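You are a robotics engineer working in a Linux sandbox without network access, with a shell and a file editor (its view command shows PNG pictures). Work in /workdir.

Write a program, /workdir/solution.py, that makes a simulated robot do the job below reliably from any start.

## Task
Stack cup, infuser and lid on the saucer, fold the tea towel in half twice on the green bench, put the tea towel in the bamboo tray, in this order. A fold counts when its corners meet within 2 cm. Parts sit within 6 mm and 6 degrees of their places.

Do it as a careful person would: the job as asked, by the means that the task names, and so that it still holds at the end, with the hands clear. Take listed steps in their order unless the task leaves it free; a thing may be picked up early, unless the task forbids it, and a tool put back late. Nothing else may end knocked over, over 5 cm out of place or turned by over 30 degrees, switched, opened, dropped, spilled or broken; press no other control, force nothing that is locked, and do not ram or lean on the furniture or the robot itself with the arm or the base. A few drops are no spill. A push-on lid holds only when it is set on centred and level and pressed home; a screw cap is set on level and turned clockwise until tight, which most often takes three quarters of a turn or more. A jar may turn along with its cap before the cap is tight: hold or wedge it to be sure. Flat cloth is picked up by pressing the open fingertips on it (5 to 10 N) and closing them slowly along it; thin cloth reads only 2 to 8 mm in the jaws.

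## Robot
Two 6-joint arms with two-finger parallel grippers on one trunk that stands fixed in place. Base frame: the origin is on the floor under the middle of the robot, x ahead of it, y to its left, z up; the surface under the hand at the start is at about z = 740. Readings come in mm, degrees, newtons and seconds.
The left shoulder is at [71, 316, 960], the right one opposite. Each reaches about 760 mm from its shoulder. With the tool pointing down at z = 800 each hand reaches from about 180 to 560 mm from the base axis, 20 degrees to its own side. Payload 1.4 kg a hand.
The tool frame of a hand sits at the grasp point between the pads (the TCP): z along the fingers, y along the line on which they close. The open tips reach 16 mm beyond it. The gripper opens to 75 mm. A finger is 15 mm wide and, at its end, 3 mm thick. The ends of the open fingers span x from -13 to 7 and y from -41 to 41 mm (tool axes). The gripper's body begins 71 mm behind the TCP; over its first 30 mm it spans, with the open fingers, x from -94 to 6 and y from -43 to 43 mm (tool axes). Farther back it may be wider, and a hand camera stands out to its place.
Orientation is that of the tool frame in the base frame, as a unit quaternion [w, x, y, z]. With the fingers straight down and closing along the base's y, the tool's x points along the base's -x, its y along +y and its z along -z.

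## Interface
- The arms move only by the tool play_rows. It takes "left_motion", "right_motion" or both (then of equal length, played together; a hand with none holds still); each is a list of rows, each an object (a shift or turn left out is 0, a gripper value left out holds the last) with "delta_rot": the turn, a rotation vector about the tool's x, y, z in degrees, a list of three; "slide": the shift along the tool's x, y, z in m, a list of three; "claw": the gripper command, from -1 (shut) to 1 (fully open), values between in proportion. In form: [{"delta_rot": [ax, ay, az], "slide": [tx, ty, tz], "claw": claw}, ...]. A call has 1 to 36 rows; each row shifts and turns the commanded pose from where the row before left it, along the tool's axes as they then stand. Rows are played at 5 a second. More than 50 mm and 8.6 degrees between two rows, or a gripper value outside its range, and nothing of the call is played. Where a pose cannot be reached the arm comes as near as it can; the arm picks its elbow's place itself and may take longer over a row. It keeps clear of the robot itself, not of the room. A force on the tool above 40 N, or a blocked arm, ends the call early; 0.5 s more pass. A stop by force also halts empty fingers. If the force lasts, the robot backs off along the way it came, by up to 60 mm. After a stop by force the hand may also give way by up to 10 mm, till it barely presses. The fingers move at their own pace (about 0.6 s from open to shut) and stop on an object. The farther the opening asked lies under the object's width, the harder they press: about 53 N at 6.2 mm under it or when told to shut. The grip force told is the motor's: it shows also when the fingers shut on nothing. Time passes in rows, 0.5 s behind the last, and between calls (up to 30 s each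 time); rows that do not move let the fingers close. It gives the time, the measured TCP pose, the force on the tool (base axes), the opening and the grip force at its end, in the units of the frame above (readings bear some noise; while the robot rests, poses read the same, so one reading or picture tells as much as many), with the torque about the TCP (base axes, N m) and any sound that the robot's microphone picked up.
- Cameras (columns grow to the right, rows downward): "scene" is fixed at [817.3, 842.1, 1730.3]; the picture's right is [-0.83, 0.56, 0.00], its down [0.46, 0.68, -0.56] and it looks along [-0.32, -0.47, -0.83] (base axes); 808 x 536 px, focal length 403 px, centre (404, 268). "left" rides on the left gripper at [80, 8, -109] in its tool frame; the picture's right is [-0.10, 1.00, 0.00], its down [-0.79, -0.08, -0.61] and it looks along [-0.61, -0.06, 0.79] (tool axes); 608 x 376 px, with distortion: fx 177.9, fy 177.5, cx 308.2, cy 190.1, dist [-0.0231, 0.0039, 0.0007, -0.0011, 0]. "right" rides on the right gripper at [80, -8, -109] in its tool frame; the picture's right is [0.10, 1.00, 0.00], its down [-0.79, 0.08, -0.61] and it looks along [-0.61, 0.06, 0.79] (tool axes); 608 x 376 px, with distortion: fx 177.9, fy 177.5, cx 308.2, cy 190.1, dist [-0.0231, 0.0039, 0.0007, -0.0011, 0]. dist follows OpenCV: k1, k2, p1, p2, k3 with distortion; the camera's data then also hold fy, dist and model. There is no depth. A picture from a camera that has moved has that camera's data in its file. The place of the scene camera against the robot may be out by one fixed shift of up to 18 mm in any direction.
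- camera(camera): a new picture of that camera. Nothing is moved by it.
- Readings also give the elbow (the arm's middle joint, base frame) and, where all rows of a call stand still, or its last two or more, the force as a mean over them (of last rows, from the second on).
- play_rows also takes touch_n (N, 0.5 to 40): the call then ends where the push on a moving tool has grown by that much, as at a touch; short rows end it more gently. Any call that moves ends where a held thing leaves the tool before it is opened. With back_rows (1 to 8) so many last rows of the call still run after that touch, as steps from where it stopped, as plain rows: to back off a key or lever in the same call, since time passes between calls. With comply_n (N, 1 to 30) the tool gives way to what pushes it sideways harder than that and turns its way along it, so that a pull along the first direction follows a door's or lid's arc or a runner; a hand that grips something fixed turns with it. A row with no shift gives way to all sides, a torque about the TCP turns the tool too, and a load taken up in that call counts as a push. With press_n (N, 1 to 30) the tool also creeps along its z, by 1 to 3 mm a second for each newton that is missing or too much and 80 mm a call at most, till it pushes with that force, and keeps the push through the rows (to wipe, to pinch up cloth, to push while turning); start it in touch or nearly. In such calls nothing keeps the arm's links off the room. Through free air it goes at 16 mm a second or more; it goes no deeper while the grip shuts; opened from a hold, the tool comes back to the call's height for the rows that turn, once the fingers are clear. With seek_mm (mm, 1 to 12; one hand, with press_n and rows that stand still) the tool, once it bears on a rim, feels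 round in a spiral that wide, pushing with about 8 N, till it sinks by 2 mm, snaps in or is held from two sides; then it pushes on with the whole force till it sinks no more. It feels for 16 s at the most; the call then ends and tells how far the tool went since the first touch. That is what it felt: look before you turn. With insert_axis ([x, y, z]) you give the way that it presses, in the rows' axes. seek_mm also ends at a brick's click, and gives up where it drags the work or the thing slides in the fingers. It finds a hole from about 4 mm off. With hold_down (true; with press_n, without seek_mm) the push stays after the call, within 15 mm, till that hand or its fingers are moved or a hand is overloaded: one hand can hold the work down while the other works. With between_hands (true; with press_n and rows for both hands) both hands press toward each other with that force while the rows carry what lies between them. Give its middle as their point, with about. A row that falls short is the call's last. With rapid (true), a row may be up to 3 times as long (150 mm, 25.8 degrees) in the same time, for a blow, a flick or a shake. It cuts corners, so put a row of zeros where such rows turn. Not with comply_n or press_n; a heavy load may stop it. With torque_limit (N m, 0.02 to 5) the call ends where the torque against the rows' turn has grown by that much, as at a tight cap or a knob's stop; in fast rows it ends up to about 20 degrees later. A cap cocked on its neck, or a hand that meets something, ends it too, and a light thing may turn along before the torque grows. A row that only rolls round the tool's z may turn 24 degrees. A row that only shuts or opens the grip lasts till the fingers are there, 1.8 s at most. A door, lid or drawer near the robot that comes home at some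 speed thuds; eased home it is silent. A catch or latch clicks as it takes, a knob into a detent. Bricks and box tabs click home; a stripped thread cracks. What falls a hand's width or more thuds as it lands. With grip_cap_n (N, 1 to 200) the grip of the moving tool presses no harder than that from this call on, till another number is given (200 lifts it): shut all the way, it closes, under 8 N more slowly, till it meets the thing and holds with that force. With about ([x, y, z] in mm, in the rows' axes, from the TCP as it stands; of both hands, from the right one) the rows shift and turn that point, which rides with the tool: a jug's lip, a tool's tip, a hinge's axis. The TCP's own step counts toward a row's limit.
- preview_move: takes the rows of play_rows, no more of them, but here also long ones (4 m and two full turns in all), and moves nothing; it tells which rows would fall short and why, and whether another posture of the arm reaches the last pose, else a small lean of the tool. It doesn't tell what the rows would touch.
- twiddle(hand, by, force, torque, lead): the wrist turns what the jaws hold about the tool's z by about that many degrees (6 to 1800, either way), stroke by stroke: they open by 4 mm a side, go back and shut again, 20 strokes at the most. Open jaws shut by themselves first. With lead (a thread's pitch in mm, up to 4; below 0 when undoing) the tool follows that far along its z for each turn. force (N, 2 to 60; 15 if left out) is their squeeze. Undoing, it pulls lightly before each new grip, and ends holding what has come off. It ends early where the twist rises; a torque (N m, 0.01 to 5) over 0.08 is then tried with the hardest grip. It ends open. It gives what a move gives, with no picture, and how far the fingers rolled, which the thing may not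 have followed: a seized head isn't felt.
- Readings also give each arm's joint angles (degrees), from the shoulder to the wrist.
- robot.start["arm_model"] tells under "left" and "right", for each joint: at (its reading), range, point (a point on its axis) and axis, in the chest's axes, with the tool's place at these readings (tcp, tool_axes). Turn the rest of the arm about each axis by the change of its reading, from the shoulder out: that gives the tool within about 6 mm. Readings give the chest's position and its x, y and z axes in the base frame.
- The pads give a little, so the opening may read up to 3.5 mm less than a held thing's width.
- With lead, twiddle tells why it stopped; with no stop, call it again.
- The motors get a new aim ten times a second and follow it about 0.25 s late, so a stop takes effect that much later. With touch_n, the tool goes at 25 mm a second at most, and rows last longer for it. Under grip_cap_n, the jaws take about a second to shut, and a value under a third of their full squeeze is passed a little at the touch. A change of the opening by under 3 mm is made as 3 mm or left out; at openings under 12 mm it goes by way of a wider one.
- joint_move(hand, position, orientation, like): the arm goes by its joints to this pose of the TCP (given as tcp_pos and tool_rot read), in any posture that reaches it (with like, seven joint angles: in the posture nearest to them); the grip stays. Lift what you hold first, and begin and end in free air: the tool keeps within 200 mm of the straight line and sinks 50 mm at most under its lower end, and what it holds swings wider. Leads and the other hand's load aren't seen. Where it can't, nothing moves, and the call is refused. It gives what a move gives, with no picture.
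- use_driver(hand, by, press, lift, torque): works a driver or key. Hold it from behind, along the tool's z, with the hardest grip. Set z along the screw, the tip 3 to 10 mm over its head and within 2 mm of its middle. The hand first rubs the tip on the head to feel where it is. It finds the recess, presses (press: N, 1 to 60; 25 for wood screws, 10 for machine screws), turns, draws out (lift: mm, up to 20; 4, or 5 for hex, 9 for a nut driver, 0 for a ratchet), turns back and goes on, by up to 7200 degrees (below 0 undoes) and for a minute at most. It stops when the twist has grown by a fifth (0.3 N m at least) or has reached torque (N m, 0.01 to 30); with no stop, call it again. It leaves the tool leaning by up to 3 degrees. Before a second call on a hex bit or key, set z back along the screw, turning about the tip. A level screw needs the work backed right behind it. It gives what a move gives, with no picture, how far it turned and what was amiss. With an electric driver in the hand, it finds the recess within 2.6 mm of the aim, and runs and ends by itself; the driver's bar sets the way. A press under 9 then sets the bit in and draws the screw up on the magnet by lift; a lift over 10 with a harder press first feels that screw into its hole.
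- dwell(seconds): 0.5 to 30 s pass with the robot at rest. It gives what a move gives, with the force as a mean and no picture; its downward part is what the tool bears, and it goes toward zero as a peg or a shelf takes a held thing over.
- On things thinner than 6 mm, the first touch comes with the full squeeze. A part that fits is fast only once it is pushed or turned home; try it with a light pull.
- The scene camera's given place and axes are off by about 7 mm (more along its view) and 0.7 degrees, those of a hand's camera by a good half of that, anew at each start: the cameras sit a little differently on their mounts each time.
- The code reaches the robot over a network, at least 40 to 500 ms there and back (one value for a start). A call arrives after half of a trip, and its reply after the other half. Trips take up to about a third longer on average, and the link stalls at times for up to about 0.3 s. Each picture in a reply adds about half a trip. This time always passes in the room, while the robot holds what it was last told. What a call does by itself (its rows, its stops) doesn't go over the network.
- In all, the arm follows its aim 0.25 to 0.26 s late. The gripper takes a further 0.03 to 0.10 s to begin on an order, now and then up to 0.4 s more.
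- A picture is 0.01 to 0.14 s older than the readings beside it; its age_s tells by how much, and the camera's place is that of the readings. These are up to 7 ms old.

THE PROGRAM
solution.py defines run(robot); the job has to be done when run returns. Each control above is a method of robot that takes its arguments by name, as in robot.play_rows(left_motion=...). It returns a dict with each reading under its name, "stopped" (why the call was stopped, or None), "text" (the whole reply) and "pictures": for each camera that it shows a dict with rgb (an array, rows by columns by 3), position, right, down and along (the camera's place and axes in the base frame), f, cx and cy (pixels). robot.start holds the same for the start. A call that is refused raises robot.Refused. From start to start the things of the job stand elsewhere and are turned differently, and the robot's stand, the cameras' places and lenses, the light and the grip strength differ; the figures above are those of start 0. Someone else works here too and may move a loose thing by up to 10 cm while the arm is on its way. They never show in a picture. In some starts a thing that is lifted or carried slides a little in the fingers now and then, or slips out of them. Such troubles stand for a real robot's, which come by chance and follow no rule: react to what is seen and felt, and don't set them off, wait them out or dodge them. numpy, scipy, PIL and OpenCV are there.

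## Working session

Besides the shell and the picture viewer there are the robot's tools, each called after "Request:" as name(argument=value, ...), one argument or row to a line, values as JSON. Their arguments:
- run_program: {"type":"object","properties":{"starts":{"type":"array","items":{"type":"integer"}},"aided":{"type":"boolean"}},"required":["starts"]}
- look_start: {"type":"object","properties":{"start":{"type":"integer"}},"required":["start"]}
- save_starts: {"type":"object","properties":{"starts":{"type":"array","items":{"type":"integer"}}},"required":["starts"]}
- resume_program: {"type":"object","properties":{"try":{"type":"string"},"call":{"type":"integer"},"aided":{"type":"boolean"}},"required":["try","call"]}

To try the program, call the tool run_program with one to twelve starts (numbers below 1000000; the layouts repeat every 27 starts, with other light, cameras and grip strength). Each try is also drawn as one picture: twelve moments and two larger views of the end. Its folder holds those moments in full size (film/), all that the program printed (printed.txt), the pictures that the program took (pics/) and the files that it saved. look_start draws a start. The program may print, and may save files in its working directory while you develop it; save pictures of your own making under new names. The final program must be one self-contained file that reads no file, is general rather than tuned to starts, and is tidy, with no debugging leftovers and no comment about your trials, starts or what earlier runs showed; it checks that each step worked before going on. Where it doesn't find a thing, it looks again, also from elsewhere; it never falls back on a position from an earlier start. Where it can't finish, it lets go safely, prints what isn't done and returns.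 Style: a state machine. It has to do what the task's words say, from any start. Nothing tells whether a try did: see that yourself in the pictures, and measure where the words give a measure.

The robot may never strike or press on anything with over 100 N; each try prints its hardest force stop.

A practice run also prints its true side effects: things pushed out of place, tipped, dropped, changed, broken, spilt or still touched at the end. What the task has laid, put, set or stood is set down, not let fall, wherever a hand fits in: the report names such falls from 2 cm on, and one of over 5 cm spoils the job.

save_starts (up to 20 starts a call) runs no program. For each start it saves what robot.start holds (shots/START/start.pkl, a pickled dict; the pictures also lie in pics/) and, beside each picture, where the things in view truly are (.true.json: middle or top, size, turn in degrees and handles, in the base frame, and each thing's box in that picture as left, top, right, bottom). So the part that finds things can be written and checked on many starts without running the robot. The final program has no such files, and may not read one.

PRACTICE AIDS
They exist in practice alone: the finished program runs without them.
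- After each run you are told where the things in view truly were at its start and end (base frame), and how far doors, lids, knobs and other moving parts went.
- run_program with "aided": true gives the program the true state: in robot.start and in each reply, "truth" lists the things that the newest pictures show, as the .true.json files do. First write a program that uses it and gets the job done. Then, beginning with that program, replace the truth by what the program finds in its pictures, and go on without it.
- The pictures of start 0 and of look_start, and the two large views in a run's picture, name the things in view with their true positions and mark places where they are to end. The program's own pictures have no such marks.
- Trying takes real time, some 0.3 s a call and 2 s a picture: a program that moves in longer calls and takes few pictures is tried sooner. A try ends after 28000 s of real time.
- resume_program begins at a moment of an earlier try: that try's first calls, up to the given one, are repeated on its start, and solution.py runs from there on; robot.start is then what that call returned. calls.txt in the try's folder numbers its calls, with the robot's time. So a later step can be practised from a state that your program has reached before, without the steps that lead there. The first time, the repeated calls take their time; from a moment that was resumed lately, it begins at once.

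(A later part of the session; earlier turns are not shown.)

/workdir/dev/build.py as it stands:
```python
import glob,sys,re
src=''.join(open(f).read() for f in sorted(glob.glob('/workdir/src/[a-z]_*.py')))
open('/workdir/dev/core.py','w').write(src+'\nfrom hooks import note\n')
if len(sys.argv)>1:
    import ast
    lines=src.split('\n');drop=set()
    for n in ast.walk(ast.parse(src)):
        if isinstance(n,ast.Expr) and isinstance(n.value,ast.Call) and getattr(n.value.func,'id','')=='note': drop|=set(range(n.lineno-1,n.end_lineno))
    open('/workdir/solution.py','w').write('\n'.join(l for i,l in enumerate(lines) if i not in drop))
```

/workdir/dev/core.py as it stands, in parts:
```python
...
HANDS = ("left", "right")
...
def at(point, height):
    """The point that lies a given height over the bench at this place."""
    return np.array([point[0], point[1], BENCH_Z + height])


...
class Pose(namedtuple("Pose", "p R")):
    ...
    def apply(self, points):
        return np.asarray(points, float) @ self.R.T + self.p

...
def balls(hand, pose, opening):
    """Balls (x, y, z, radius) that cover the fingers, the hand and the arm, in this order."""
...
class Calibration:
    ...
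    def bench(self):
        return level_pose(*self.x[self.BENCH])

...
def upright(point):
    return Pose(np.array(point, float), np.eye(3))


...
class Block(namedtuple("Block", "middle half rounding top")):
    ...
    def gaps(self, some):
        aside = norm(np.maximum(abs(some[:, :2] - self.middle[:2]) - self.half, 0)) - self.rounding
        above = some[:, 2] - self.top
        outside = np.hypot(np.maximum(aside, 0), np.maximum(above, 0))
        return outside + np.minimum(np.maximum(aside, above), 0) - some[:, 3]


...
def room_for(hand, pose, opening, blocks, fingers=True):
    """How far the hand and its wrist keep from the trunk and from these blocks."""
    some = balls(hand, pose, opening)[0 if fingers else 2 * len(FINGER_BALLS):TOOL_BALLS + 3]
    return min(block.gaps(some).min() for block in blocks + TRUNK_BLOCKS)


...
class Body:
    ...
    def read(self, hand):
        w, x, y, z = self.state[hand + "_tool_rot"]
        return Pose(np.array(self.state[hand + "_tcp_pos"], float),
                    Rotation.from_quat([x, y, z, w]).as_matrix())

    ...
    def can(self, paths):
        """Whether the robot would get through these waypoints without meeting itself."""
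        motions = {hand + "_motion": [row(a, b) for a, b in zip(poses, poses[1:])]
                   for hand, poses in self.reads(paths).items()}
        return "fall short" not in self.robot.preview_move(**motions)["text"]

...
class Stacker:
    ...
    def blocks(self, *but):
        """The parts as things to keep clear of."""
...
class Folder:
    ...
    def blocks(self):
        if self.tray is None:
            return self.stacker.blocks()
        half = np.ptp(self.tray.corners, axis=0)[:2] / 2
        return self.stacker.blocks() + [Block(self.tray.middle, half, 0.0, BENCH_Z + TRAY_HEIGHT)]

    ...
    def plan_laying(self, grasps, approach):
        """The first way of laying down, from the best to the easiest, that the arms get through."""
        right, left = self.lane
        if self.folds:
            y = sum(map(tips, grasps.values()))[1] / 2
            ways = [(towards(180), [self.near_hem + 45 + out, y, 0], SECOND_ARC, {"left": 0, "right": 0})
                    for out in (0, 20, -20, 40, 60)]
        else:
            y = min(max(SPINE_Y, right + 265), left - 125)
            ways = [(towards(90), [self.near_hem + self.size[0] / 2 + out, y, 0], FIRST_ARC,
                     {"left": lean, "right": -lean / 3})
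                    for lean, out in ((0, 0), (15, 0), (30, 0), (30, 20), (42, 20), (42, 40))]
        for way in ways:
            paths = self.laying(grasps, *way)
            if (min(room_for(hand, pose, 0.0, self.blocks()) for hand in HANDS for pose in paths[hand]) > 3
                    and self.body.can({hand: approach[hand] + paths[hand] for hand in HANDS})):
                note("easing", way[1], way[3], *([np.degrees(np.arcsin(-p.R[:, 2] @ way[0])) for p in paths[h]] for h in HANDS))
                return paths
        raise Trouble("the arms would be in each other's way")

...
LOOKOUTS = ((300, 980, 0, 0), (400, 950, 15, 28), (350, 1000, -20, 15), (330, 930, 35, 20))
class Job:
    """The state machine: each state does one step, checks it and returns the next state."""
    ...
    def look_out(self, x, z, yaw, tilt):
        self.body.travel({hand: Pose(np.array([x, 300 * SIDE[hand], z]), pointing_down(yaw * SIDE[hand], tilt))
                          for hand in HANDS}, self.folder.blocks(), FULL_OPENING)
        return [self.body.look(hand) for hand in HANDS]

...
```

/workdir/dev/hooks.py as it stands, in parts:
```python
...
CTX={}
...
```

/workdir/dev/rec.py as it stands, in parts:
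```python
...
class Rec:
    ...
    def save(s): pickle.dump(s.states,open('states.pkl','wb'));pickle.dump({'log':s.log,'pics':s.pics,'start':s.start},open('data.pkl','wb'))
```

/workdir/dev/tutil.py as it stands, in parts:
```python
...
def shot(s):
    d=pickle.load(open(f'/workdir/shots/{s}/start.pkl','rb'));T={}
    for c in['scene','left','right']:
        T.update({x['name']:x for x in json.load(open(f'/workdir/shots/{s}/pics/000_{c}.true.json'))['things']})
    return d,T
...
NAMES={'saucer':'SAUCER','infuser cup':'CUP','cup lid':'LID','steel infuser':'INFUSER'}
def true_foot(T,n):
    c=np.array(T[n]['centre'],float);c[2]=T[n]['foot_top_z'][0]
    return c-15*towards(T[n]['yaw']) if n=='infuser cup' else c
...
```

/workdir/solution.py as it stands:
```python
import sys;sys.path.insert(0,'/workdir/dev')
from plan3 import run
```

```bash
cd /workdir; cat dev/hooks.py dev/rec.py dev/cloth_only.py dev/xr.py dev/plan3.py
```

```text
"""Development only: notes and truth."""
import numpy as np
CTX={}
def truth_corners(r):
    t=g=None
    for p in r.pics[::-1][:3]:
        T=p.get('truth')
        if not T: continue
        T={a['name']:a for a in (T['things'] if isinstance(T,dict) else T)}
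        t=t or T.get('tea towel');g=g or T.get('green bench')
    if g: CTX['top']=np.array(g['top'],float)
    if t and 'top' in CTX: return r.body.calibration.bench.apply(np.array(t['own_corners'])-CTX['top']),t
    return None,None
def I(a): return str(np.round(np.asarray(a,float)).astype(int).tolist()).replace(' ','')
def fmt(a):
    if isinstance(a,(float,np.floating)): return f'{a:.2f}'
    if hasattr(a,'corners'): return f'{I(a.middle[:2])} yaw {a.yaw:.1f} d{I(a.depths)} w{I(a.widths)}'
    if isinstance(a,(np.ndarray,list,tuple)):
        try: return str(np.round(np.asarray(a,float),1).tolist()).replace(' ','')
        except Exception: return str(a)
    return str(a)
def state(r,o=None):
    C,t=truth_corners(r)
    if C is None: return ''
    n=np.linalg.norm;gap=max(n(a-b) for a in C for b in C)
    if gap<120: s=f'GAP {gap:.1f} {I((C-C.mean(0)))} at {I(C.mean(0))}'
    elif n(C[0]-C[3])<120: s=f'HALF {I(C[0]-C[3])} {I(C[1]-C[2])} at {I(C[[3,2],:2])}'
    elif o is not None: s=f'err {I((o.corners-C)[:,:2])}'
    else: s=I(C)
    return f" || {s} top {t['top_z']}"
def pack(o):
    f=lambda k:('part',k.name) if hasattr(k,'seat') else k
    return {k:({f(a):b for a,b in v.items()} if isinstance(v,dict) else v) for k,v in vars(o).items() if k not in('body','stacker','folder','robot')}
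def note(*a):
    r=CTX.get('rec');tag=str(a[0])
    if r is not None: r.tag=tag.lstrip('!')
    if r is not None and 'objects' in CTX:
        import copy;b,*rest=CTX['objects']
        r.states[len(r.log)]=copy.deepcopy((b.calibration.x,b.calibration.P,b.chroma,[pack(o) for o in rest]),{id(p):p for p in CTX.get('keep',())})
    if CTX.get('quiet'): return
    if r is None: return print(*map(fmt,a))
    line=' '.join([f"[{len(r.log)} {r.last['t']:.0f}]",*map(fmt,a)])
    if tag[0]=='!' and CTX.get('peek'):
        for c in CTX['peek']: r.camera(camera=c)
        line+=state(r)
    elif tag in('towel','PINCHED'): line+=state(r,a[-1])
    open('notes.txt','a').write(line+'\n')
    if tag.isupper(): print(line if tag!='PINCHED' else ' '.join(line.split()[:5]))
"""Recorder proxy for experiments."""
import pickle,time,numpy as np
class Rec:
    def __init__(s,robot):
        s.r=robot;s.start=robot.start;s.Refused=robot.Refused;s.log=[];s.pics=[];s.last=robot.start;s.tag='';s.truth=robot.start.get('truth');s.t0=time.time();s.body=None;s.states={}
    def __getattr__(s,name):
        f=getattr(s.r,name)
        def g(**k):
            r=f(**k)
            if 'truth' in r: s.truth=r['truth']
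            if 't' in r: s.last=r
            s.log.append((name,k,{a:b for a,b in r.items() if a!='pictures'},s.tag))
            if name=='camera':
                c=k['camera'];p=dict(r['pictures'][c]);p.update(cam=c,tag=s.tag,call=len(s.log),truth=r.get('truth'),state={a:b for a,b in s.last.items() if a not in('pictures','truth')})
                if s.body is not None: p['x']=s.body.calibration.x.copy();p['P']=s.body.calibration.P.copy();p['chroma']=dict(s.body.chroma)
                s.pics.append(p)
            return r
        return g
    def things(s):
        t=s.truth;t=t['things'] if isinstance(t,dict) and 'things' in t else t
        return {x['name']:x for x in t}
    def show(s,tag,*hands):
        r=s.last;o=f"[{len(s.log)}] {tag} t={r['t']} real={time.time()-s.t0:.0f}"
        for h in hands: o+=f" | {h[0]} {s.body.pose(h).p.round(1)} F={r[h+'_wrist_force']} w={r[h+'_width']} g={r[h+'_grasp_force']}"
        print(o,r['stopped'] or '')
    def save(s): pickle.dump(s.states,open('states.pkl','wb'));pickle.dump({'log':s.log,'pics':s.pics,'start':s.start},open('data.pkl','wb'))
import sys;sys.path.insert(0,'/workdir/dev')
from core import *
from rec import Rec
import hooks,traceback
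def run(robot):
    r=Rec(robot);hooks.CTX.update(rec=r,peek=['scene']);b=r.body=Body(r);s=Stacker(b);f=Folder(b,s);hooks.CTX['objects']=[b,s,f]
    def again(step,n=3):
        for k in range(n):
            try: return step()
            except Trouble as t:
                note('TROUBLE',t)
                if k==n-1: raise
                f.survey()
    try:
        from tutil import shot,true_foot,NAMES
        import os,core;T=shot(int(os.getcwd().split('start')[-1])%27)[1]
        for n,k in NAMES.items(): s.where[getattr(core,k)]=upright(b.calibration.bench.apply(true_foot(T,n)-T['green bench']['top']))
        s.handle=T['infuser cup']['yaw']
        b.travel({h:Pose(np.array([400,300.*SIDE[h],950]),pointing_down(15*SIDE[h],28)) for h in HANDS},s.blocks(),75);f.look();f.survey()
        for k in range(3):
            sh=f.shift_needed()
            if not sh.any(): break
            f.slide(sh);f.survey()
        for k in (0,1):
            again(f.pinch);f.lay();f.survey();note('FOLDED',f.towel,hooks.state(r))
    except Exception: traceback.print_exc(file=sys.stdout)
    r.save()
"""Resume experiments: queue.txt lines = dict(run=..., call=..., do='function', ...)"""
import sys,pickle,glob;sys.path.insert(0,'/workdir/dev')
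from core import *
import core,hooks,traceback
from rec import Rec
from hooks import I
def variant():
    import fcntl
    with open('/workdir/dev/queue.txt','r+') as f:
        fcntl.flock(f,fcntl.LOCK_EX);L=f.read().split('\n');f.seek(0);f.truncate();f.write('\n'.join(L[1:]))
    print('VARIANT',L[0]);return eval(L[0])
def restore(robot,run,call,at_=None):
    S=pickle.load(open(f'/workdir/runs/{run}/states.pkl','rb'));x,P,chroma,objs=S[max(k for k in S if k<=(at_ or call))]
    r=Rec(robot);b=r.body=Body.__new__(Body);b.robot=r;b.state=robot.start;b.chroma=chroma;r.log=[None]*call
    b.calibration=Calibration([0,0]);b.calibration.x=x;b.calibration.P=P
    s=Stacker(b);f=Folder(b,s);parts={('part',p.name):p for p in STACK}
    for o,a in zip((s,f),objs): vars(o).update({k:({parts.get(i,i):j for i,j in v.items()} if isinstance(v,dict) else v) for k,v in a.items()})
    hooks.CTX.update(rec=r,peek=['scene'],objects=[b,s,f]);return r,b,s,f
def peek(tag,*cams):
    r=hooks.CTX['rec'];r.tag=tag
    for c in cams+('scene',): r.camera(camera=c)
    C,t=hooks.truth_corners(r);peek.t=t;return C
def launch(robot,table):
    v=variant();r,b,s,f=restore(robot,v.pop('run'),v.pop('call'),v.pop('at',None))
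    try: table[v.pop('do')](b,f,**v)
    except Exception: traceback.print_exc(file=sys.stdout)
    r.save()
import sys;sys.path.insert(0,'/workdir/dev')
from tutil import *
import core
from hooks import I
L=[]
core.note=lambda *a:L.append(a)
def plan(s,body,real=False):
    d,T=shot(s);b=np.array(T['green bench']['top'],float)
    keep=body.calibration;body.calibration=Calibration(b[:2]);st=Stacker(body);f=Folder(body,st)
    p=true_foot(T,'saucer')
    for part in STACK: st.where[part]=upright(at(p,part.seat))
    st.handle=90
    C=np.array(T['tea towel']['own_corners'],float);C[:,2]=740;f.towel=Outline(C);f.tray=Outline(rectangle([150,112.5])+b+[-150,-370,0]);f.size=np.array([314,456.])
    sh=f.shift_needed();f.towel=Outline(C+sh);o=f'{s} b{I(b[:2])} sh{I(sh[:2])}'
    try:
      for k in (0,1):
        f.folds=k;L.clear();t=f.towel
        if k==0:
            share=1-70/314;P={h:f.touching(h,t.point(a*share,-35/456),t.yaw,tl) for h,a,tl in zip(HANDS,(-1,1),(25,32))}
            H={h:f.reaching(h,tips(q)+[0,45*SIDE[h],0],85,q.R,towards(0)) for h,q in P.items()}
        else: P={"left":f.touching("left",t.point(0,1),t.yaw-90,22),"right":f.touching("right",t.point(0,-1),t.yaw+90,28)};H=raised(P,50)
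        o+=f" | skew {I([l[2:] for l in L if l[0]=='skew'])} room {min(room_for(h,P[h],48,f.blocks()) for h in HANDS):.0f} mut {room_between(*P.values()):.0f}"
        ap={h:swing(h,body.pose(h),H[h],6,6)+[P[h]] for h in HANDS} if real else direct(P)
        if real and not body.can(ap): o+=' PINCH-NO '+body.robot.preview_move(**{h+'_motion':[row(a,c) for a,c in zip(q,q[1:])] for h,q in body.reads(ap).items()})['text'][:150]
        paths=f.plan_laying(P,ap);e=L[-1];o+=f" end{I(e[1][:2])} {e[2]['left']} L{I(e[3][2::2])} R{I(e[4][2::2])} mut {min(room_between(a,c) for a,c in zip(*paths.values())):.0f}"
        e=sum(tips(paths[h][-1]) for h in HANDS)/2
        f.towel=Outline(rectangle([156,112])+at(e+[0,-108,0],0)) if k==0 else Outline(rectangle([78,113])+at(e+[70,0,0],0))
      f.folds=2;L.clear();out=f.diagonal;R=f.touching('right',f.towel.corners[1],heading(out)+90,0).R;inner=f.towel.corners[1]-48*out
      o+=f" | bite {I(L[-1][2:])} {[int(body.reaches('right',f.bite_pose(inner,out,R,w))) for w in (64,6)]} room {room_for('right',f.bite_pose(inner,out,R,64),64,f.blocks()):.0f}"
      way=rot_z(-90)@out;end=f.tray.middle+(norm(f.size)/4-50)*way
      A=[f.reaching('right',end-s_*way,h,rot_z(-90)@R,np.cross(UP,way)) for s_,h in TRAY_ARC];o+=f" tray {I([np.degrees(np.arccos(-a.R[2,2])) for a in A][::2])} room {min(room_for('right',a,10,[]) for a in A):.0f}"
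    except Trouble as e: o+=f' TROUBLE {e}'
    body.calibration=keep;print(o)
def run(robot):
    b=Body(robot);b.travel({h:Pose(np.array([330,-30+220.*SIDE[h],970]),pointing_down(-10*SIDE[h])) for h in HANDS},[],48)
    for s in eval(open('/workdir/dev/queue.txt').read()): plan(s,b,True)
if __name__=='__main__':
    body=Body.__new__(Body);body.calibration=None;body.can=lambda P:min(room_between(a,c) for a,c in zip(*P.values()))>-20
    for s in (map(int,sys.argv[1].split(',')) if len(sys.argv)>1 else range(27)): plan(s,body)
```

```bash
cd /workdir; cat src/a_geometry.py | sed -n 1,207p; cat /tmp/t.py /tmp/vs.py /tmp/tx.py
```

```text
"""Stack a tea set on its saucer, fold a tea towel twice and lay it in the tray.

All lengths are in mm and all angles in degrees. The arms' readings are off by some degrees,
so every picture also refines a model of those errors against the edges of the bench, and all
planning is done in the corrected frame.
"""
from collections import Counter, namedtuple

import cv2
import numpy as np
from scipy.ndimage import gaussian_filter1d, map_coordinates, uniform_filter1d
from scipy.spatial.transform import Rotation

HANDS = ("left", "right")
UP = np.array([0.0, 0.0, 1.0])
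BENCH_Z = 740.0
BENCH_HALF = np.array([350.0, 600.0])


# ---------------------------------------------------------------------------- geometry

def rot_x(angle):
    c, s = np.cos(np.radians(angle)), np.sin(np.radians(angle))
    return np.array([[1, 0, 0], [0, c, -s], [0, s, c]])


def rot_y(angle):
    c, s = np.cos(np.radians(angle)), np.sin(np.radians(angle))
    return np.array([[c, 0, s], [0, 1, 0], [-s, 0, c]])


def rot_z(angle):
    c, s = np.cos(np.radians(angle)), np.sin(np.radians(angle))
    return np.array([[c, -s, 0], [s, c, 0], [0, 0, 1]])


def turn(vector):
    """Rotation matrix of a rotation vector."""
    return cv2.Rodrigues(np.radians(np.asarray(vector, float)))[0]


def turn_of(matrix):
    """Rotation vector of a rotation matrix."""
    return Rotation.from_matrix(matrix).as_rotvec(degrees=True)


def norm(vector):
    return np.linalg.norm(vector, axis=-1)


def unit(vector):
    vector = np.asarray(vector, float)
    return vector / (norm(vector)[..., None] + 1e-12)


def heading(vector):
    return np.degrees(np.arctan2(vector[1], vector[0]))


def towards(angle):
    return rot_z(angle)[:, 0]


def wrap(angle):
    return (angle + 180) % 360 - 180


def at(point, height):
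    """The point that lies a given height over the bench at this place."""
    return np.array([point[0], point[1], BENCH_Z + height])


def pointing_down(yaw=0.0, tilt=0.0, lean=0.0):
    """Tool axes with the fingers down, swung forward by tilt and sideways by lean."""
    return rot_z(yaw) @ rot_y(180 - tilt) @ rot_x(lean)


class Pose(namedtuple("Pose", "p R")):
    def __matmul__(self, other):
        return Pose(self.p + self.R @ other.p, self.R @ other.R)

    def inverse(self):
        return Pose(-self.R.T @ self.p, self.R.T)

    def apply(self, points):
        return np.asarray(points, float) @ self.R.T + self.p

    def shifted(self, shift):
        return Pose(self.p + shift, self.R)

    def nudged(self, twist):
        return Pose(self.p + twist[:3], turn(twist[3:6]) @ self.R)

    def twist_to(self, other):
        return np.r_[other.p - self.p, turn_of(other.R @ self.R.T)]


def jacobian(function, x, step=1e-3):
    value = function(x)
    columns = [(function(x + step * e) - value) / step for e in np.eye(len(x))]
    return value, np.array(columns).T


def robust_fit(residuals, start, mean, prior, scale, rounds=4):
    """Minimise Cauchy-weighted residuals under a Gaussian prior (given as information).

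    Returns the optimum and the information that the residuals add there."""
    x = np.array(start, float)
    r, J = jacobian(residuals, x)
    for _ in range(rounds):
        weight = 1 / (1 + (r / scale) ** 2) / max(1.0, scale)
        information = J.T @ (J * weight[:, None])
        x = x - np.linalg.solve(information + prior, J.T @ (weight * r) + prior @ (x - mean))
        r = residuals(x)
    return x, information


# ---------------------------------------------------------------------------- the arms

SIDE = {"left": 1.0, "right": -1.0}
SHOULDER = {hand: np.array([60.0, 300.0 * side, 960.0]) for hand, side in SIDE.items()}
UPPER_ARM, FOREARM, WRIST = 264.0, np.array([-60.0, 0.0, 245.0]), 74.0
TOOL = np.array([44.0, 0.0, 166.3])
JOINT_LOW = np.array([-148.0, -88.0, 2.0, -88.0, 2.0, -118.0])
JOINT_HIGH = np.array([173.0, 118.0, 175.0, 88.0, 178.0, 118.0])
TIP = 16.0
FULL_OPENING = 75.0
CAMERA_MOUNT = {
    hand: Pose(np.array([80.0, 7.9 * side, -109.5]),
               rot_z(-90 + 5.6 * side) @ rot_x(37.76) @ rot_z(179.9))
    for hand, side in SIDE.items()}
FINGER_BALLS = np.array([[-2, 2, 8, 8], [-9, 4, -12, 15], [-18, 10, -36, 22], [-26, 12, -55, 26]])
HAND_BALLS = np.array([[88, 0, -119, 20], [52, 0, -119, 12], [18, 0, -119, 14], [-44, 0, -122, 36],
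                       [-20, 18, -84, 30], [-20, -18, -84, 30], [-68, 18, -84, 30],
                       [-68, -18, -84, 30]])
TOOL_BALLS = 2 * len(FINGER_BALLS) + len(HAND_BALLS)


def forward(hand, q):
    """The tool's pose and a point and axis for each joint."""
    sign = -SIDE[hand]
    R = rot_z(sign * q[0])
    p = SHOULDER[hand]
    points, axes = [p], [sign * UP]
    for link, angle in (([20.0, 0, 0], q[1]), ([0, 0, UPPER_ARM], q[2]), (FOREARM, q[3])):
        p, R = p + R @ link, R @ rot_y(angle)
        points.append(p)
        axes.append(R[:, 1])
    p = p + WRIST * R[:, 2]
    R = R @ rot_x(sign * (q[4] - 90))
    points += [p, p]
    axes += [sign * R[:, 0], sign * R[:, 2]]
    R = R @ rot_z(sign * q[5])
    return Pose(p + R @ TOOL, R), np.array(points), np.array(axes)


def inverse(hand, pose):
    """Joint angles for a tool pose, and by how far the pose lies beyond the arm's length."""
    sign = -SIDE[hand]
    wrist = pose.p - pose.R @ TOOL - SHOULDER[hand]
    azimuth = heading(wrist)
    A = rot_z(-azimuth) @ pose.R
    swing = np.degrees(np.arcsin(np.clip(-A[1, 2], -1, 1)))
    pitch = np.degrees(np.arctan2(A[0, 2], A[2, 2])) % 360
    roll = heading(((rot_y(pitch) @ rot_x(swing)).T @ A)[:, 0])
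    out = norm(wrist[:2]) - 20 - WRIST * np.sin(np.radians(pitch))
    rise = wrist[2] - WRIST * np.cos(np.radians(pitch))
    fore, span = norm(FOREARM), np.hypot(out, rise)
    cosine = (span ** 2 - UPPER_ARM ** 2 - fore ** 2) / (2 * UPPER_ARM * fore)
    bend = np.arccos(np.clip(cosine, -1, 1))
    shoulder = np.degrees(np.arctan2(out, rise)
                          - np.arctan2(fore * np.sin(bend), UPPER_ARM + fore * np.cos(bend)))
    elbow = np.degrees(bend + np.arctan2(-FOREARM[0], FOREARM[2]))
    q = [sign * azimuth, shoulder, elbow, pitch - shoulder - elbow, 90 + sign * swing, sign * roll]
    return np.array(q), span - UPPER_ARM - fore


def in_reach(hand, pose, spare=12.0):
    """Whether the arm can take this pose with some length, and a few degrees, to spare."""
    q, beyond = inverse(hand, pose)
    return beyond < -spare and (q > JOINT_LOW + 6).all() and (q < JOINT_HIGH - 6).all()


def bearing(hand, point):
    return heading(point[:2] - SHOULDER[hand][:2])


def balls(hand, pose, opening):
    """Balls (x, y, z, radius) that cover the fingers, the hand and the arm, in this order."""
    _, points, axes = forward(hand, inverse(hand, pose)[0])
    finger = FINGER_BALLS + [0, opening / 2, 0, 0]
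    local = np.vstack([finger, finger * [1, -1, 1, 1], HAND_BALLS])
    steps = np.linspace(0, 1, 5)[:, None]
    arm = np.vstack([points[4] + 70 * SIDE[hand] * axes[4], points[4],
                     points[3] + steps * (points[2] - points[3]),
                     points[2] + steps * (points[1] - points[2])])
    radii = np.r_[local[:, 3], 38, 40, 45, 45, 50, 60, 60, 60, 45, 42, 42, 45]
    return np.c_[np.vstack([pose.apply(local[:, :3]), arm]), radii]


def gravity_torques(hand, q):
    """What the links' weight asks of the four middle joints, in N m."""
    tool, points, axes = forward(hand, q)
    centres = np.array([*((points[1:4] + points[2:5]) / 2), points[4] + 54 * tool.R[:, 2]])
    weights = 9.81e-3 * np.array([1.24, 0.85, 0.46, 1.1])
    arms = np.array([weights[j:] @ (centres[j:] - points[j + 1]) for j in range(4)])
    return arms[:, 0] * axes[1:5, 1] - arms[:, 1] * axes[1:5, 0]
# t RUNS cam tags cols [zoom]: hand crops by tag
import sys,glob;sys.path.insert(0,'/workdir/dev')
from tutil import *
ims=[];z=len(sys.argv)>5
for run in sys.argv[1].split(','):
    d=pickle.load(open(sorted(glob.glob(f'/workdir/runs/{run}*/data.pkl'),key=len)[0],'rb'))
    for p in d['pics']:
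        if p['cam'][0] not in sys.argv[2] or p['tag'] not in sys.argv[3].split(','): continue
        im=np.clip(np.array(p['rgb'])*1.3,0,255).astype(np.uint8)
        if p['cam']=='scene':
            t=tr(p['truth']).get('tea towel') if p['truth'] else None;c=Picture(p,campose(p)).project(np.array([t['centre']]))[0].astype(int) if t else np.array([400,268])
            im=np.pad(im,((100,100),(100,100),(0,0)))[c[1]+45:c[1]+155,c[0]+25:c[0]+175]
        else: im=im[::-1,::-1][150:282,210:390] if z else im[::-1,::-1][120:340,150:450]
        im=cv2.resize(np.ascontiguousarray(im),(300,220),interpolation=cv2.INTER_CUBIC)
        cv2.putText(im,f"{run} {p['cam'][0]}{p['call']} {p['tag']}",(5,14),0,.45,(255,255,0),1);ims.append(im)
grid(ims,int(sys.argv[4]))
# vs RUNS calls cols : towel crops by call number (rectified top view for scene; flipped for hands)
import sys,glob;sys.path.insert(0,'/workdir/dev')
from tutil import *
ims=[]
for run,calls in zip(sys.argv[1].split(','),sys.argv[2].split('/')):
    d=pickle.load(open(sorted(glob.glob(f'/workdir/runs/{run}*/data.pkl'),key=len)[0],'rb'))
    for c in calls.split(','):
        cam=c[0] if c[0] in 'slr' else None;n=int(c.lstrip('slr'))
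        p=min([p for p in d['pics'] if cam is None or p['cam'][0]==cam],key=lambda p:abs(p['call']-n));im=np.clip(np.array(p['rgb'])*1.2,0,255).astype(np.uint8)
        if p['cam']=='scene':
            t=tr(p['truth']).get('tea towel') if p['truth'] else None;c=Picture(p,campose(p)).project(np.array([t['centre']]))[0].astype(int) if t else np.array([400,268])
            im=np.pad(im,((100,100),(100,100),(0,0)))[c[1]+35:c[1]+165,c[0]+10:c[0]+190];im=cv2.resize(im,(400,290),interpolation=cv2.INTER_CUBIC)
        else: im=np.ascontiguousarray(im[::-1,::-1][86:376,104:504])
        cv2.putText(im,f"{run} {p['cam'][0]}{p['call']} {p['tag']}",(5,14),0,.5,(255,255,0),1);ims.append(im)
grid(ims,int(sys.argv[3]))
import sys,pickle,glob
d=pickle.load(open(sorted(glob.glob(f'/workdir/runs/{sys.argv[1]}*/data.pkl'),key=len)[0],'rb'))
for i,l in enumerate(d['log']):
    if l and (l[2].get('stopped') or 'short' in l[2]['text'] or 'out of reach' in l[2]['text']) or l and str(i+1) in sys.argv[2:]: print(i+1,l[0],l[3],l[2].get('stopped'),[x[:420] for x in l[2]['text'].split('\n') if 'short' in x or 'reach' in x or str(i+1) in sys.argv[2:]])
```

```bash
cd /workdir; python3 dev/build.py; python3 dev/plan3.py
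```

```text
0 b[595,50] sh[36,0] | skew [[0,0],[2,0]] room 14 mut 1 end[451,58] 30 L[27,27,27,27,0] R[-8,-8,-8,-8,0] mut -9 | skew [[0,0],[0,0]] room 3 mut 125 TROUBLE the arms would be in each other's way
1 b[495,-50] sh[121,0] | skew [[0,0],[0,0]] room 15 mut 20 end[451,40] 30 L[27,27,27,27,0] R[-8,-8,-8,-8,0] mut -5 | skew [[0,0],[0,0]] room 28 mut 125 end[339,-90] 0 L[11,15,37,37] R[4,14,35,28] mut 127 | bite [0,0] [1, 1] room 73 tray [20,4,0,0] room 41
2 b[545,50] sh[34,-10] | skew [[0,0],[2,0]] room 15 mut -6 end[451,58] 30 L[27,27,27,27,0] R[-8,-8,-8,-8,0] mut -9 | skew [[0,0],[0,0]] room 3 mut 125 TROUBLE the arms would be in each other's way
3 b[545,0] sh[0,0] | skew [[0,0],[0,0]] room 29 mut -10 end[451,40] 30 L[27,27,27,27,0] R[-8,-8,-8,-8,0] mut -17 | skew [[0,0],[0,0]] room 28 mut 125 end[339,-90] 0 L[11,15,37,37] R[4,14,35,28] mut 127 | bite [0,0] [1, 1] room 22 tray [24,8,0,0] room 89
4 b[545,-200] sh[73,31] | skew [[6,0],[0,0]] room 7 mut 20 end[471,-53] 30 L[35,25,25,25,0] R[-8,-8,-8,-8,0] mut -19 | skew [[0,0],[0,0]] room 24 mut 125 end[339,-183] 0 L[26,15,37,37] R[7,14,35,31] mut 127 | bite [0,0] [1, 1] room 125 tray [48,20,0,0] room 133
5 b[595,50] sh[30,-14] | skew [[0,0],[4,0]] room 17 mut -14 TROUBLE the arms would be in each other's way
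6 b[545,-50] sh[28,0] | skew [[0,0],[0,0]] room 15 mut 20 end[451,40] 30 L[27,27,27,27,0] R[-8,-8,-8,-8,0] mut -5 | skew [[0,0],[0,0]] room 28 mut 125 end[339,-90] 0 L[11,15,37,37] R[4,14,35,28] mut 127 | bite [0,0] [1, 1] room 70 tray [28,8,0,0] room 89
7 b[545,50] sh[0,0] | skew [[0,0],[4,0]] room 13 mut -14 TROUBLE the arms would be in each other's way
8 b[545,-50] sh[60,-26] | skew [[0,0],[0,0]] room 14 mut 22 end[451,40] 30 L[27,27,27,27,0] R[-8,-8,-8,-8,0] mut -5 | skew [[0,0],[0,0]] room 28 mut 125 end[339,-90] 0 L[11,15,37,37] R[4,14,35,28] mut 127 | bite [0,0] [1, 1] room 70 tray [28,8,0,0] room 89
9 b[495,0] sh[107,-9] | skew [[0,0],[0,0]] room 15 mut 6 end[451,40] 30 L[27,27,27,27,0] R[-8,-8,-8,-8,0] mut -9 | skew [[0,0],[0,0]] room 28 mut 125 end[339,-90] 0 L[11,15,37,37] R[4,14,35,28] mut 127 | bite [0,0] [1, 1] room 28 tray [20,0,0,0] room 41
10 b[595,0] sh[0,0] | skew [[0,0],[0,0]] room 2 mut 10 end[451,40] 30 L[27,27,27,27,0] R[-8,-8,-8,-8,0] mut -9 | skew [[0,0],[0,0]] room 28 mut 125 end[339,-90] 0 L[11,15,37,37] R[4,14,35,28] mut 127 | bite [0,0] [1, 1] room 22 tray [36,16,0,0] room 139
11 b[495,-50] sh[122,0] | skew [[0,0],[0,0]] room 15 mut 12 end[451,40] 30 L[27,27,27,27,0] R[-8,-8,-8,-8,0] mut -5 | skew [[0,0],[0,0]] room 28 mut 125 end[339,-90] 0 L[11,15,37,37] R[4,14,35,28] mut 127 | bite [0,0] [1, 1] room 73 tray [20,4,0,0] room 41
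12 b[545,-100] sh[68,17] | skew [[0,0],[0,0]] room 15 mut 21 end[451,40] 30 L[27,27,27,27,0] R[-8,-8,-8,-8,0] mut -5 | skew [[0,0],[0,0]] room 30 mut 125 end[339,-90] 0 L[11,15,37,37] R[4,14,35,28] mut 127 | bite [0,0] [1, 1] room 119 tray [32,12,0,0] room 90
13 b[595,-50] sh[-50,0] | skew [[0,0],[0,0]] room 2 mut 15 end[451,40] 30 L[27,27,27,27,0] R[-8,-8,-8,-8,0] mut -5 | skew [[0,0],[0,0]] room 28 mut 125 end[339,-90] 0 L[11,15,37,37] R[4,14,35,28] mut 127 | bite [0,0] [1, 1] room 70 tray [36,16,0,0] room 139
14 b[595,0] sh[41,0] | skew [[0,0],[0,0]] room 15 mut 8 end[451,40] 30 L[27,27,27,27,0] R[-8,-8,-8,-8,0] mut -6 | skew [[0,0],[0,0]] room 28 mut 125 end[339,-90] 0 L[11,15,37,37] R[4,14,35,28] mut 127 | bite [0,0] [1, 1] room 22 tray [36,16,0,0] room 139
15 b[495,-50] sh[116,0] | skew [[0,0],[0,0]] room 17 mut 11 end[451,40] 30 L[27,27,27,27,0] R[-8,-8,-8,-8,0] mut -10 | skew [[0,0],[0,0]] room 28 mut 125 end[339,-90] 0 L[11,15,37,37] R[4,14,35,28] mut 127 | bite [0,0] [1, 1] room 73 tray [20,4,0,0] room 41
16 b[595,0] sh[-65,0] | skew [[0,0],[0,0]] room -0 mut 19 TROUBLE the arms would be in each other's way
17 b[545,0] sh[80,0] | skew [[0,0],[0,0]] room 16 mut 7 end[451,40] 30 L[27,27,27,27,0] R[-8,-8,-8,-8,0] mut -10 | skew [[0,0],[0,0]] room 28 mut 125 end[339,-90] 0 L[11,15,37,37] R[4,14,35,28] mut 127 | bite [0,0] [1, 1] room 22 tray [24,8,0,0] room 89
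18 b[545,-100] sh[60,14] | skew [[0,0],[0,0]] room 16 mut 15 end[451,28] 30 L[27,27,27,27,0] R[-8,-8,-8,-8,0] mut -3 | skew [[0,0],[0,0]] room 24 mut 125 end[339,-102] 0 L[15,15,37,37] R[4,14,35,28] mut 127 | bite [0,0] [1, 1] room 107 tray [32,12,0,0] room 90
19 b[545,-50] sh[82,0] | skew [[0,0],[0,0]] room 15 mut 21 end[451,40] 30 L[27,27,27,27,0] R[-8,-8,-8,-8,0] mut -5 | skew [[0,0],[0,0]] room 28 mut 125 end[339,-90] 0 L[11,15,37,37] R[4,14,35,28] mut 127 | bite [0,0] [1, 1] room 70 tray [28,8,0,0] room 89
20 b[495,-50] sh[80,-4] | skew [[0,0],[0,0]] room 14 mut 20 end[451,40] 30 L[27,27,27,27,0] R[-8,-8,-8,-8,0] mut -6 | skew [[0,0],[0,0]] room 28 mut 125 end[339,-90] 0 L[11,15,37,37] R[4,14,35,28] mut 127 | bite [0,0] [1, 1] room 73 tray [20,4,0,0] room 41
21 b[595,-100] sh[0,0] | skew [[0,0],[0,0]] room 17 mut 22 end[451,40] 30 L[27,27,27,27,0] R[-8,-8,-8,-8,0] mut -5 | skew [[0,0],[0,0]] room 30 mut 125 end[339,-90] 0 L[11,15,37,37] R[4,14,35,28] mut 127 | bite [0,0] [1, 1] room 119 tray [44,24,0,0] room 139
22 b[545,0] sh[0,0] | skew [[0,0],[0,0]] room 20 mut 32 end[451,40] 30 L[27,27,27,27,0] R[-8,-8,-8,-8,0] mut -5 | skew [[0,0],[0,0]] room 28 mut 125 end[339,-90] 0 L[11,15,37,37] R[4,14,35,28] mut 127 | bite [0,0] [1, 1] room 22 tray [24,8,0,0] room 89
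23 b[645,-150] sh[-52,16] | skew [[0,0],[0,0]] room 15 mut 17 end[467,-13] 30 L[30,27,27,27,0] R[-8,-8,-8,-8,0] mut -5 | skew [[0,0],[0,0]] room 29 mut 125 end[355,-143] 0 L[22,15,37,37] R[7,14,35,35] mut 127 | bite [0,0] [1, 1] room 116 tray [56,48,0,0] room 196
24 b[595,-100] sh[0,0] | skew [[0,0],[0,0]] room 2 mut 30 end[451,40] 30 L[27,27,27,27,0] R[-8,-8,-8,-8,0] mut -5 | skew [[0,0],[0,0]] room 30 mut 125 end[339,-90] 0 L[11,15,37,37] R[4,14,35,28] mut 127 | bite [0,0] [1, 1] room 119 tray [44,24,0,0] room 139
25 b[545,-50] sh[70,-14] | skew [[0,0],[0,0]] room 16 mut 15 end[451,40] 30 L[27,27,27,27,0] R[-8,-8,-8,-8,0] mut -5 | skew [[0,0],[0,0]] room 28 mut 125 end[339,-90] 0 L[11,15,37,37] R[4,14,35,28] mut 127 | bite [0,0] [1, 1] room 70 tray [28,8,0,0] room 89
26 b[495,-100] sh[122,20] | skew [[0,0],[0,0]] room 15 mut 27 end[451,40] 30 L[27,27,27,27,0] R[-8,-8,-8,-8,0] mut -6 | skew [[0,0],[0,0]] room 30 mut 125 end[339,-90] 0 L[11,15,37,37] R[4,14,35,28] mut 127 | bite [0,0] [1, 1] room 121 tray [24,4,0,0] room 41
```

```bash
cd /workdir; python3 - <<'E'
import re
p='src/g_towel.py';s=open(p).read()
s=s.replace("""            y = sum(map(tips, grasps.values()))[1] / 2
""","""            y = max(sum(map(tips, grasps.values()))[1] / 2, right + 160)
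""")
s=s.replace("""            if (min(room_for(hand, pose, 0.0, self.blocks()) for hand in HANDS for pose in paths[hand]) > 3
                    and self.body.can({hand: approach[hand] + paths[hand] for hand in HANDS})):""","""            room = min(block.gaps(balls(hand, pose, 0.0)).min()
                       for block in self.blocks() for hand in HANDS for pose in paths[hand])
            if room > 3 and self.body.can({hand: approach[hand] + paths[hand] for hand in HANDS}):""")
open(p,'w').write(s)
p='dev/plan3.py';s=open(p).read()
s=s.replace("at(e+[0,-108,0],0)","at(e+[0,-22-88,0]+np.array([0,20,0]),0)")
open(p,'w').write(s)
E
cat > dev/full.py <<'E'
import sys;sys.path.insert(0,'/workdir/dev')
from core import *
import core,hooks,traceback
from rec import Rec
def run(robot):
    r=Rec(robot);hooks.CTX.update(rec=r,peek=['scene'] if robot.start.get('truth') else None);job=Job(r);r.body=job.body
    hooks.CTX['objects']=[job.body,job.stacker,job.folder]
    try: job.run(job.find_parts)
    except Exception: traceback.print_exc(file=sys.stdout)
    r.save()
E
cat > dev/cloth.py <<'E'
import sys;sys.path.insert(0,'/workdir/dev')
from core import *
import core,hooks,traceback
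from rec import Rec
def run(robot):
    r=Rec(robot);hooks.CTX.update(rec=r,peek=['scene']);job=Job(r);b=r.body=job.body;s=job.stacker
    hooks.CTX['objects']=[job.body,job.stacker,job.folder]
    try:
        from tutil import shot,true_foot,NAMES
        import os;T=shot(int(os.getcwd().split('start')[-1])%27)[1]
        for n,k in NAMES.items(): s.where[getattr(core,k)]=upright(b.calibration.bench.apply(true_foot(T,n)-T['green bench']['top']))
        s.handle=T['infuser cup']['yaw'];s.stacked=4;job.undone.pop(0)
        job.look_out(*LOOKOUTS[1]);job.run(job.find_towel)
    except Exception: traceback.print_exc(file=sys.stdout)
    r.save()
E
python3 dev/build.py; python3 dev/plan3.py 0,2,5,7,16,4,23; printf "import sys;sys.path.insert(0,'/workdir/dev')\nfrom full import run\n" > solution.py
```

```text
0 b[595,50] sh[36,0] | skew [[0,0],[2,0]] room 14 mut 1 end[451,58] 30 L[27,27,27,27,0] R[-8,-8,-8,-8,0] mut -9 | skew [[0,0],[0,0]] room 19 mut 125 end[339,-48] 0 L[7,15,37,37] R[4,14,35,35] mut 127 | bite [0,0] [1, 1] room 16 tray [32,12,0,0] room 139
2 b[545,50] sh[34,-10] | skew [[0,0],[2,0]] room 15 mut -6 end[451,58] 30 L[27,27,27,27,0] R[-8,-8,-8,-8,0] mut -9 | skew [[0,0],[0,0]] room 19 mut 125 end[339,-48] 0 L[7,15,37,37] R[4,14,35,35] mut 127 | bite [0,0] [1, 1] room 16 tray [24,8,0,0] room 89
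5 b[595,50] sh[30,-14] | skew [[0,0],[4,0]] room 17 mut -14 TROUBLE the arms would be in each other's way
7 b[545,50] sh[0,0] | skew [[0,0],[4,0]] room 13 mut -14 TROUBLE the arms would be in each other's way
16 b[595,0] sh[-65,0] | skew [[0,0],[0,0]] room -0 mut 19 end[451,40] 30 L[27,27,27,27,0] R[-8,-8,-8,-8,0] mut -5 | skew [[0,0],[0,0]] room 28 mut 125 end[339,-72] 0 L[11,15,37,37] R[4,14,35,31] mut 127 | bite [0,0] [1, 1] room 39 tray [36,16,0,0] room 139
4 b[545,-200] sh[73,31] | skew [[6,0],[0,0]] room 7 mut 20 end[451,-53] 30 L[32,25,25,25,0] R[-8,-8,-8,-8,0] mut -18 | skew [[0,0],[0,0]] room 1 mut 125 end[339,-165] 0 L[22,15,37,37] R[4,14,35,31] mut 127 | bite [0,0] [1, 1] room 143 tray [48,20,0,0] room 133
23 b[645,-150] sh[-52,16] | skew [[0,0],[0,0]] room 15 mut 17 end[467,-13] 30 L[30,27,27,27,0] R[-8,-8,-8,-8,0] mut -5 | skew [[0,0],[0,0]] room 36 mut 125 end[355,-125] 0 L[18,15,37,37] R[7,14,35,35] mut 127 | bite [0,0] [1, 1] room 133 tray [56,48,0,0] room 196
```

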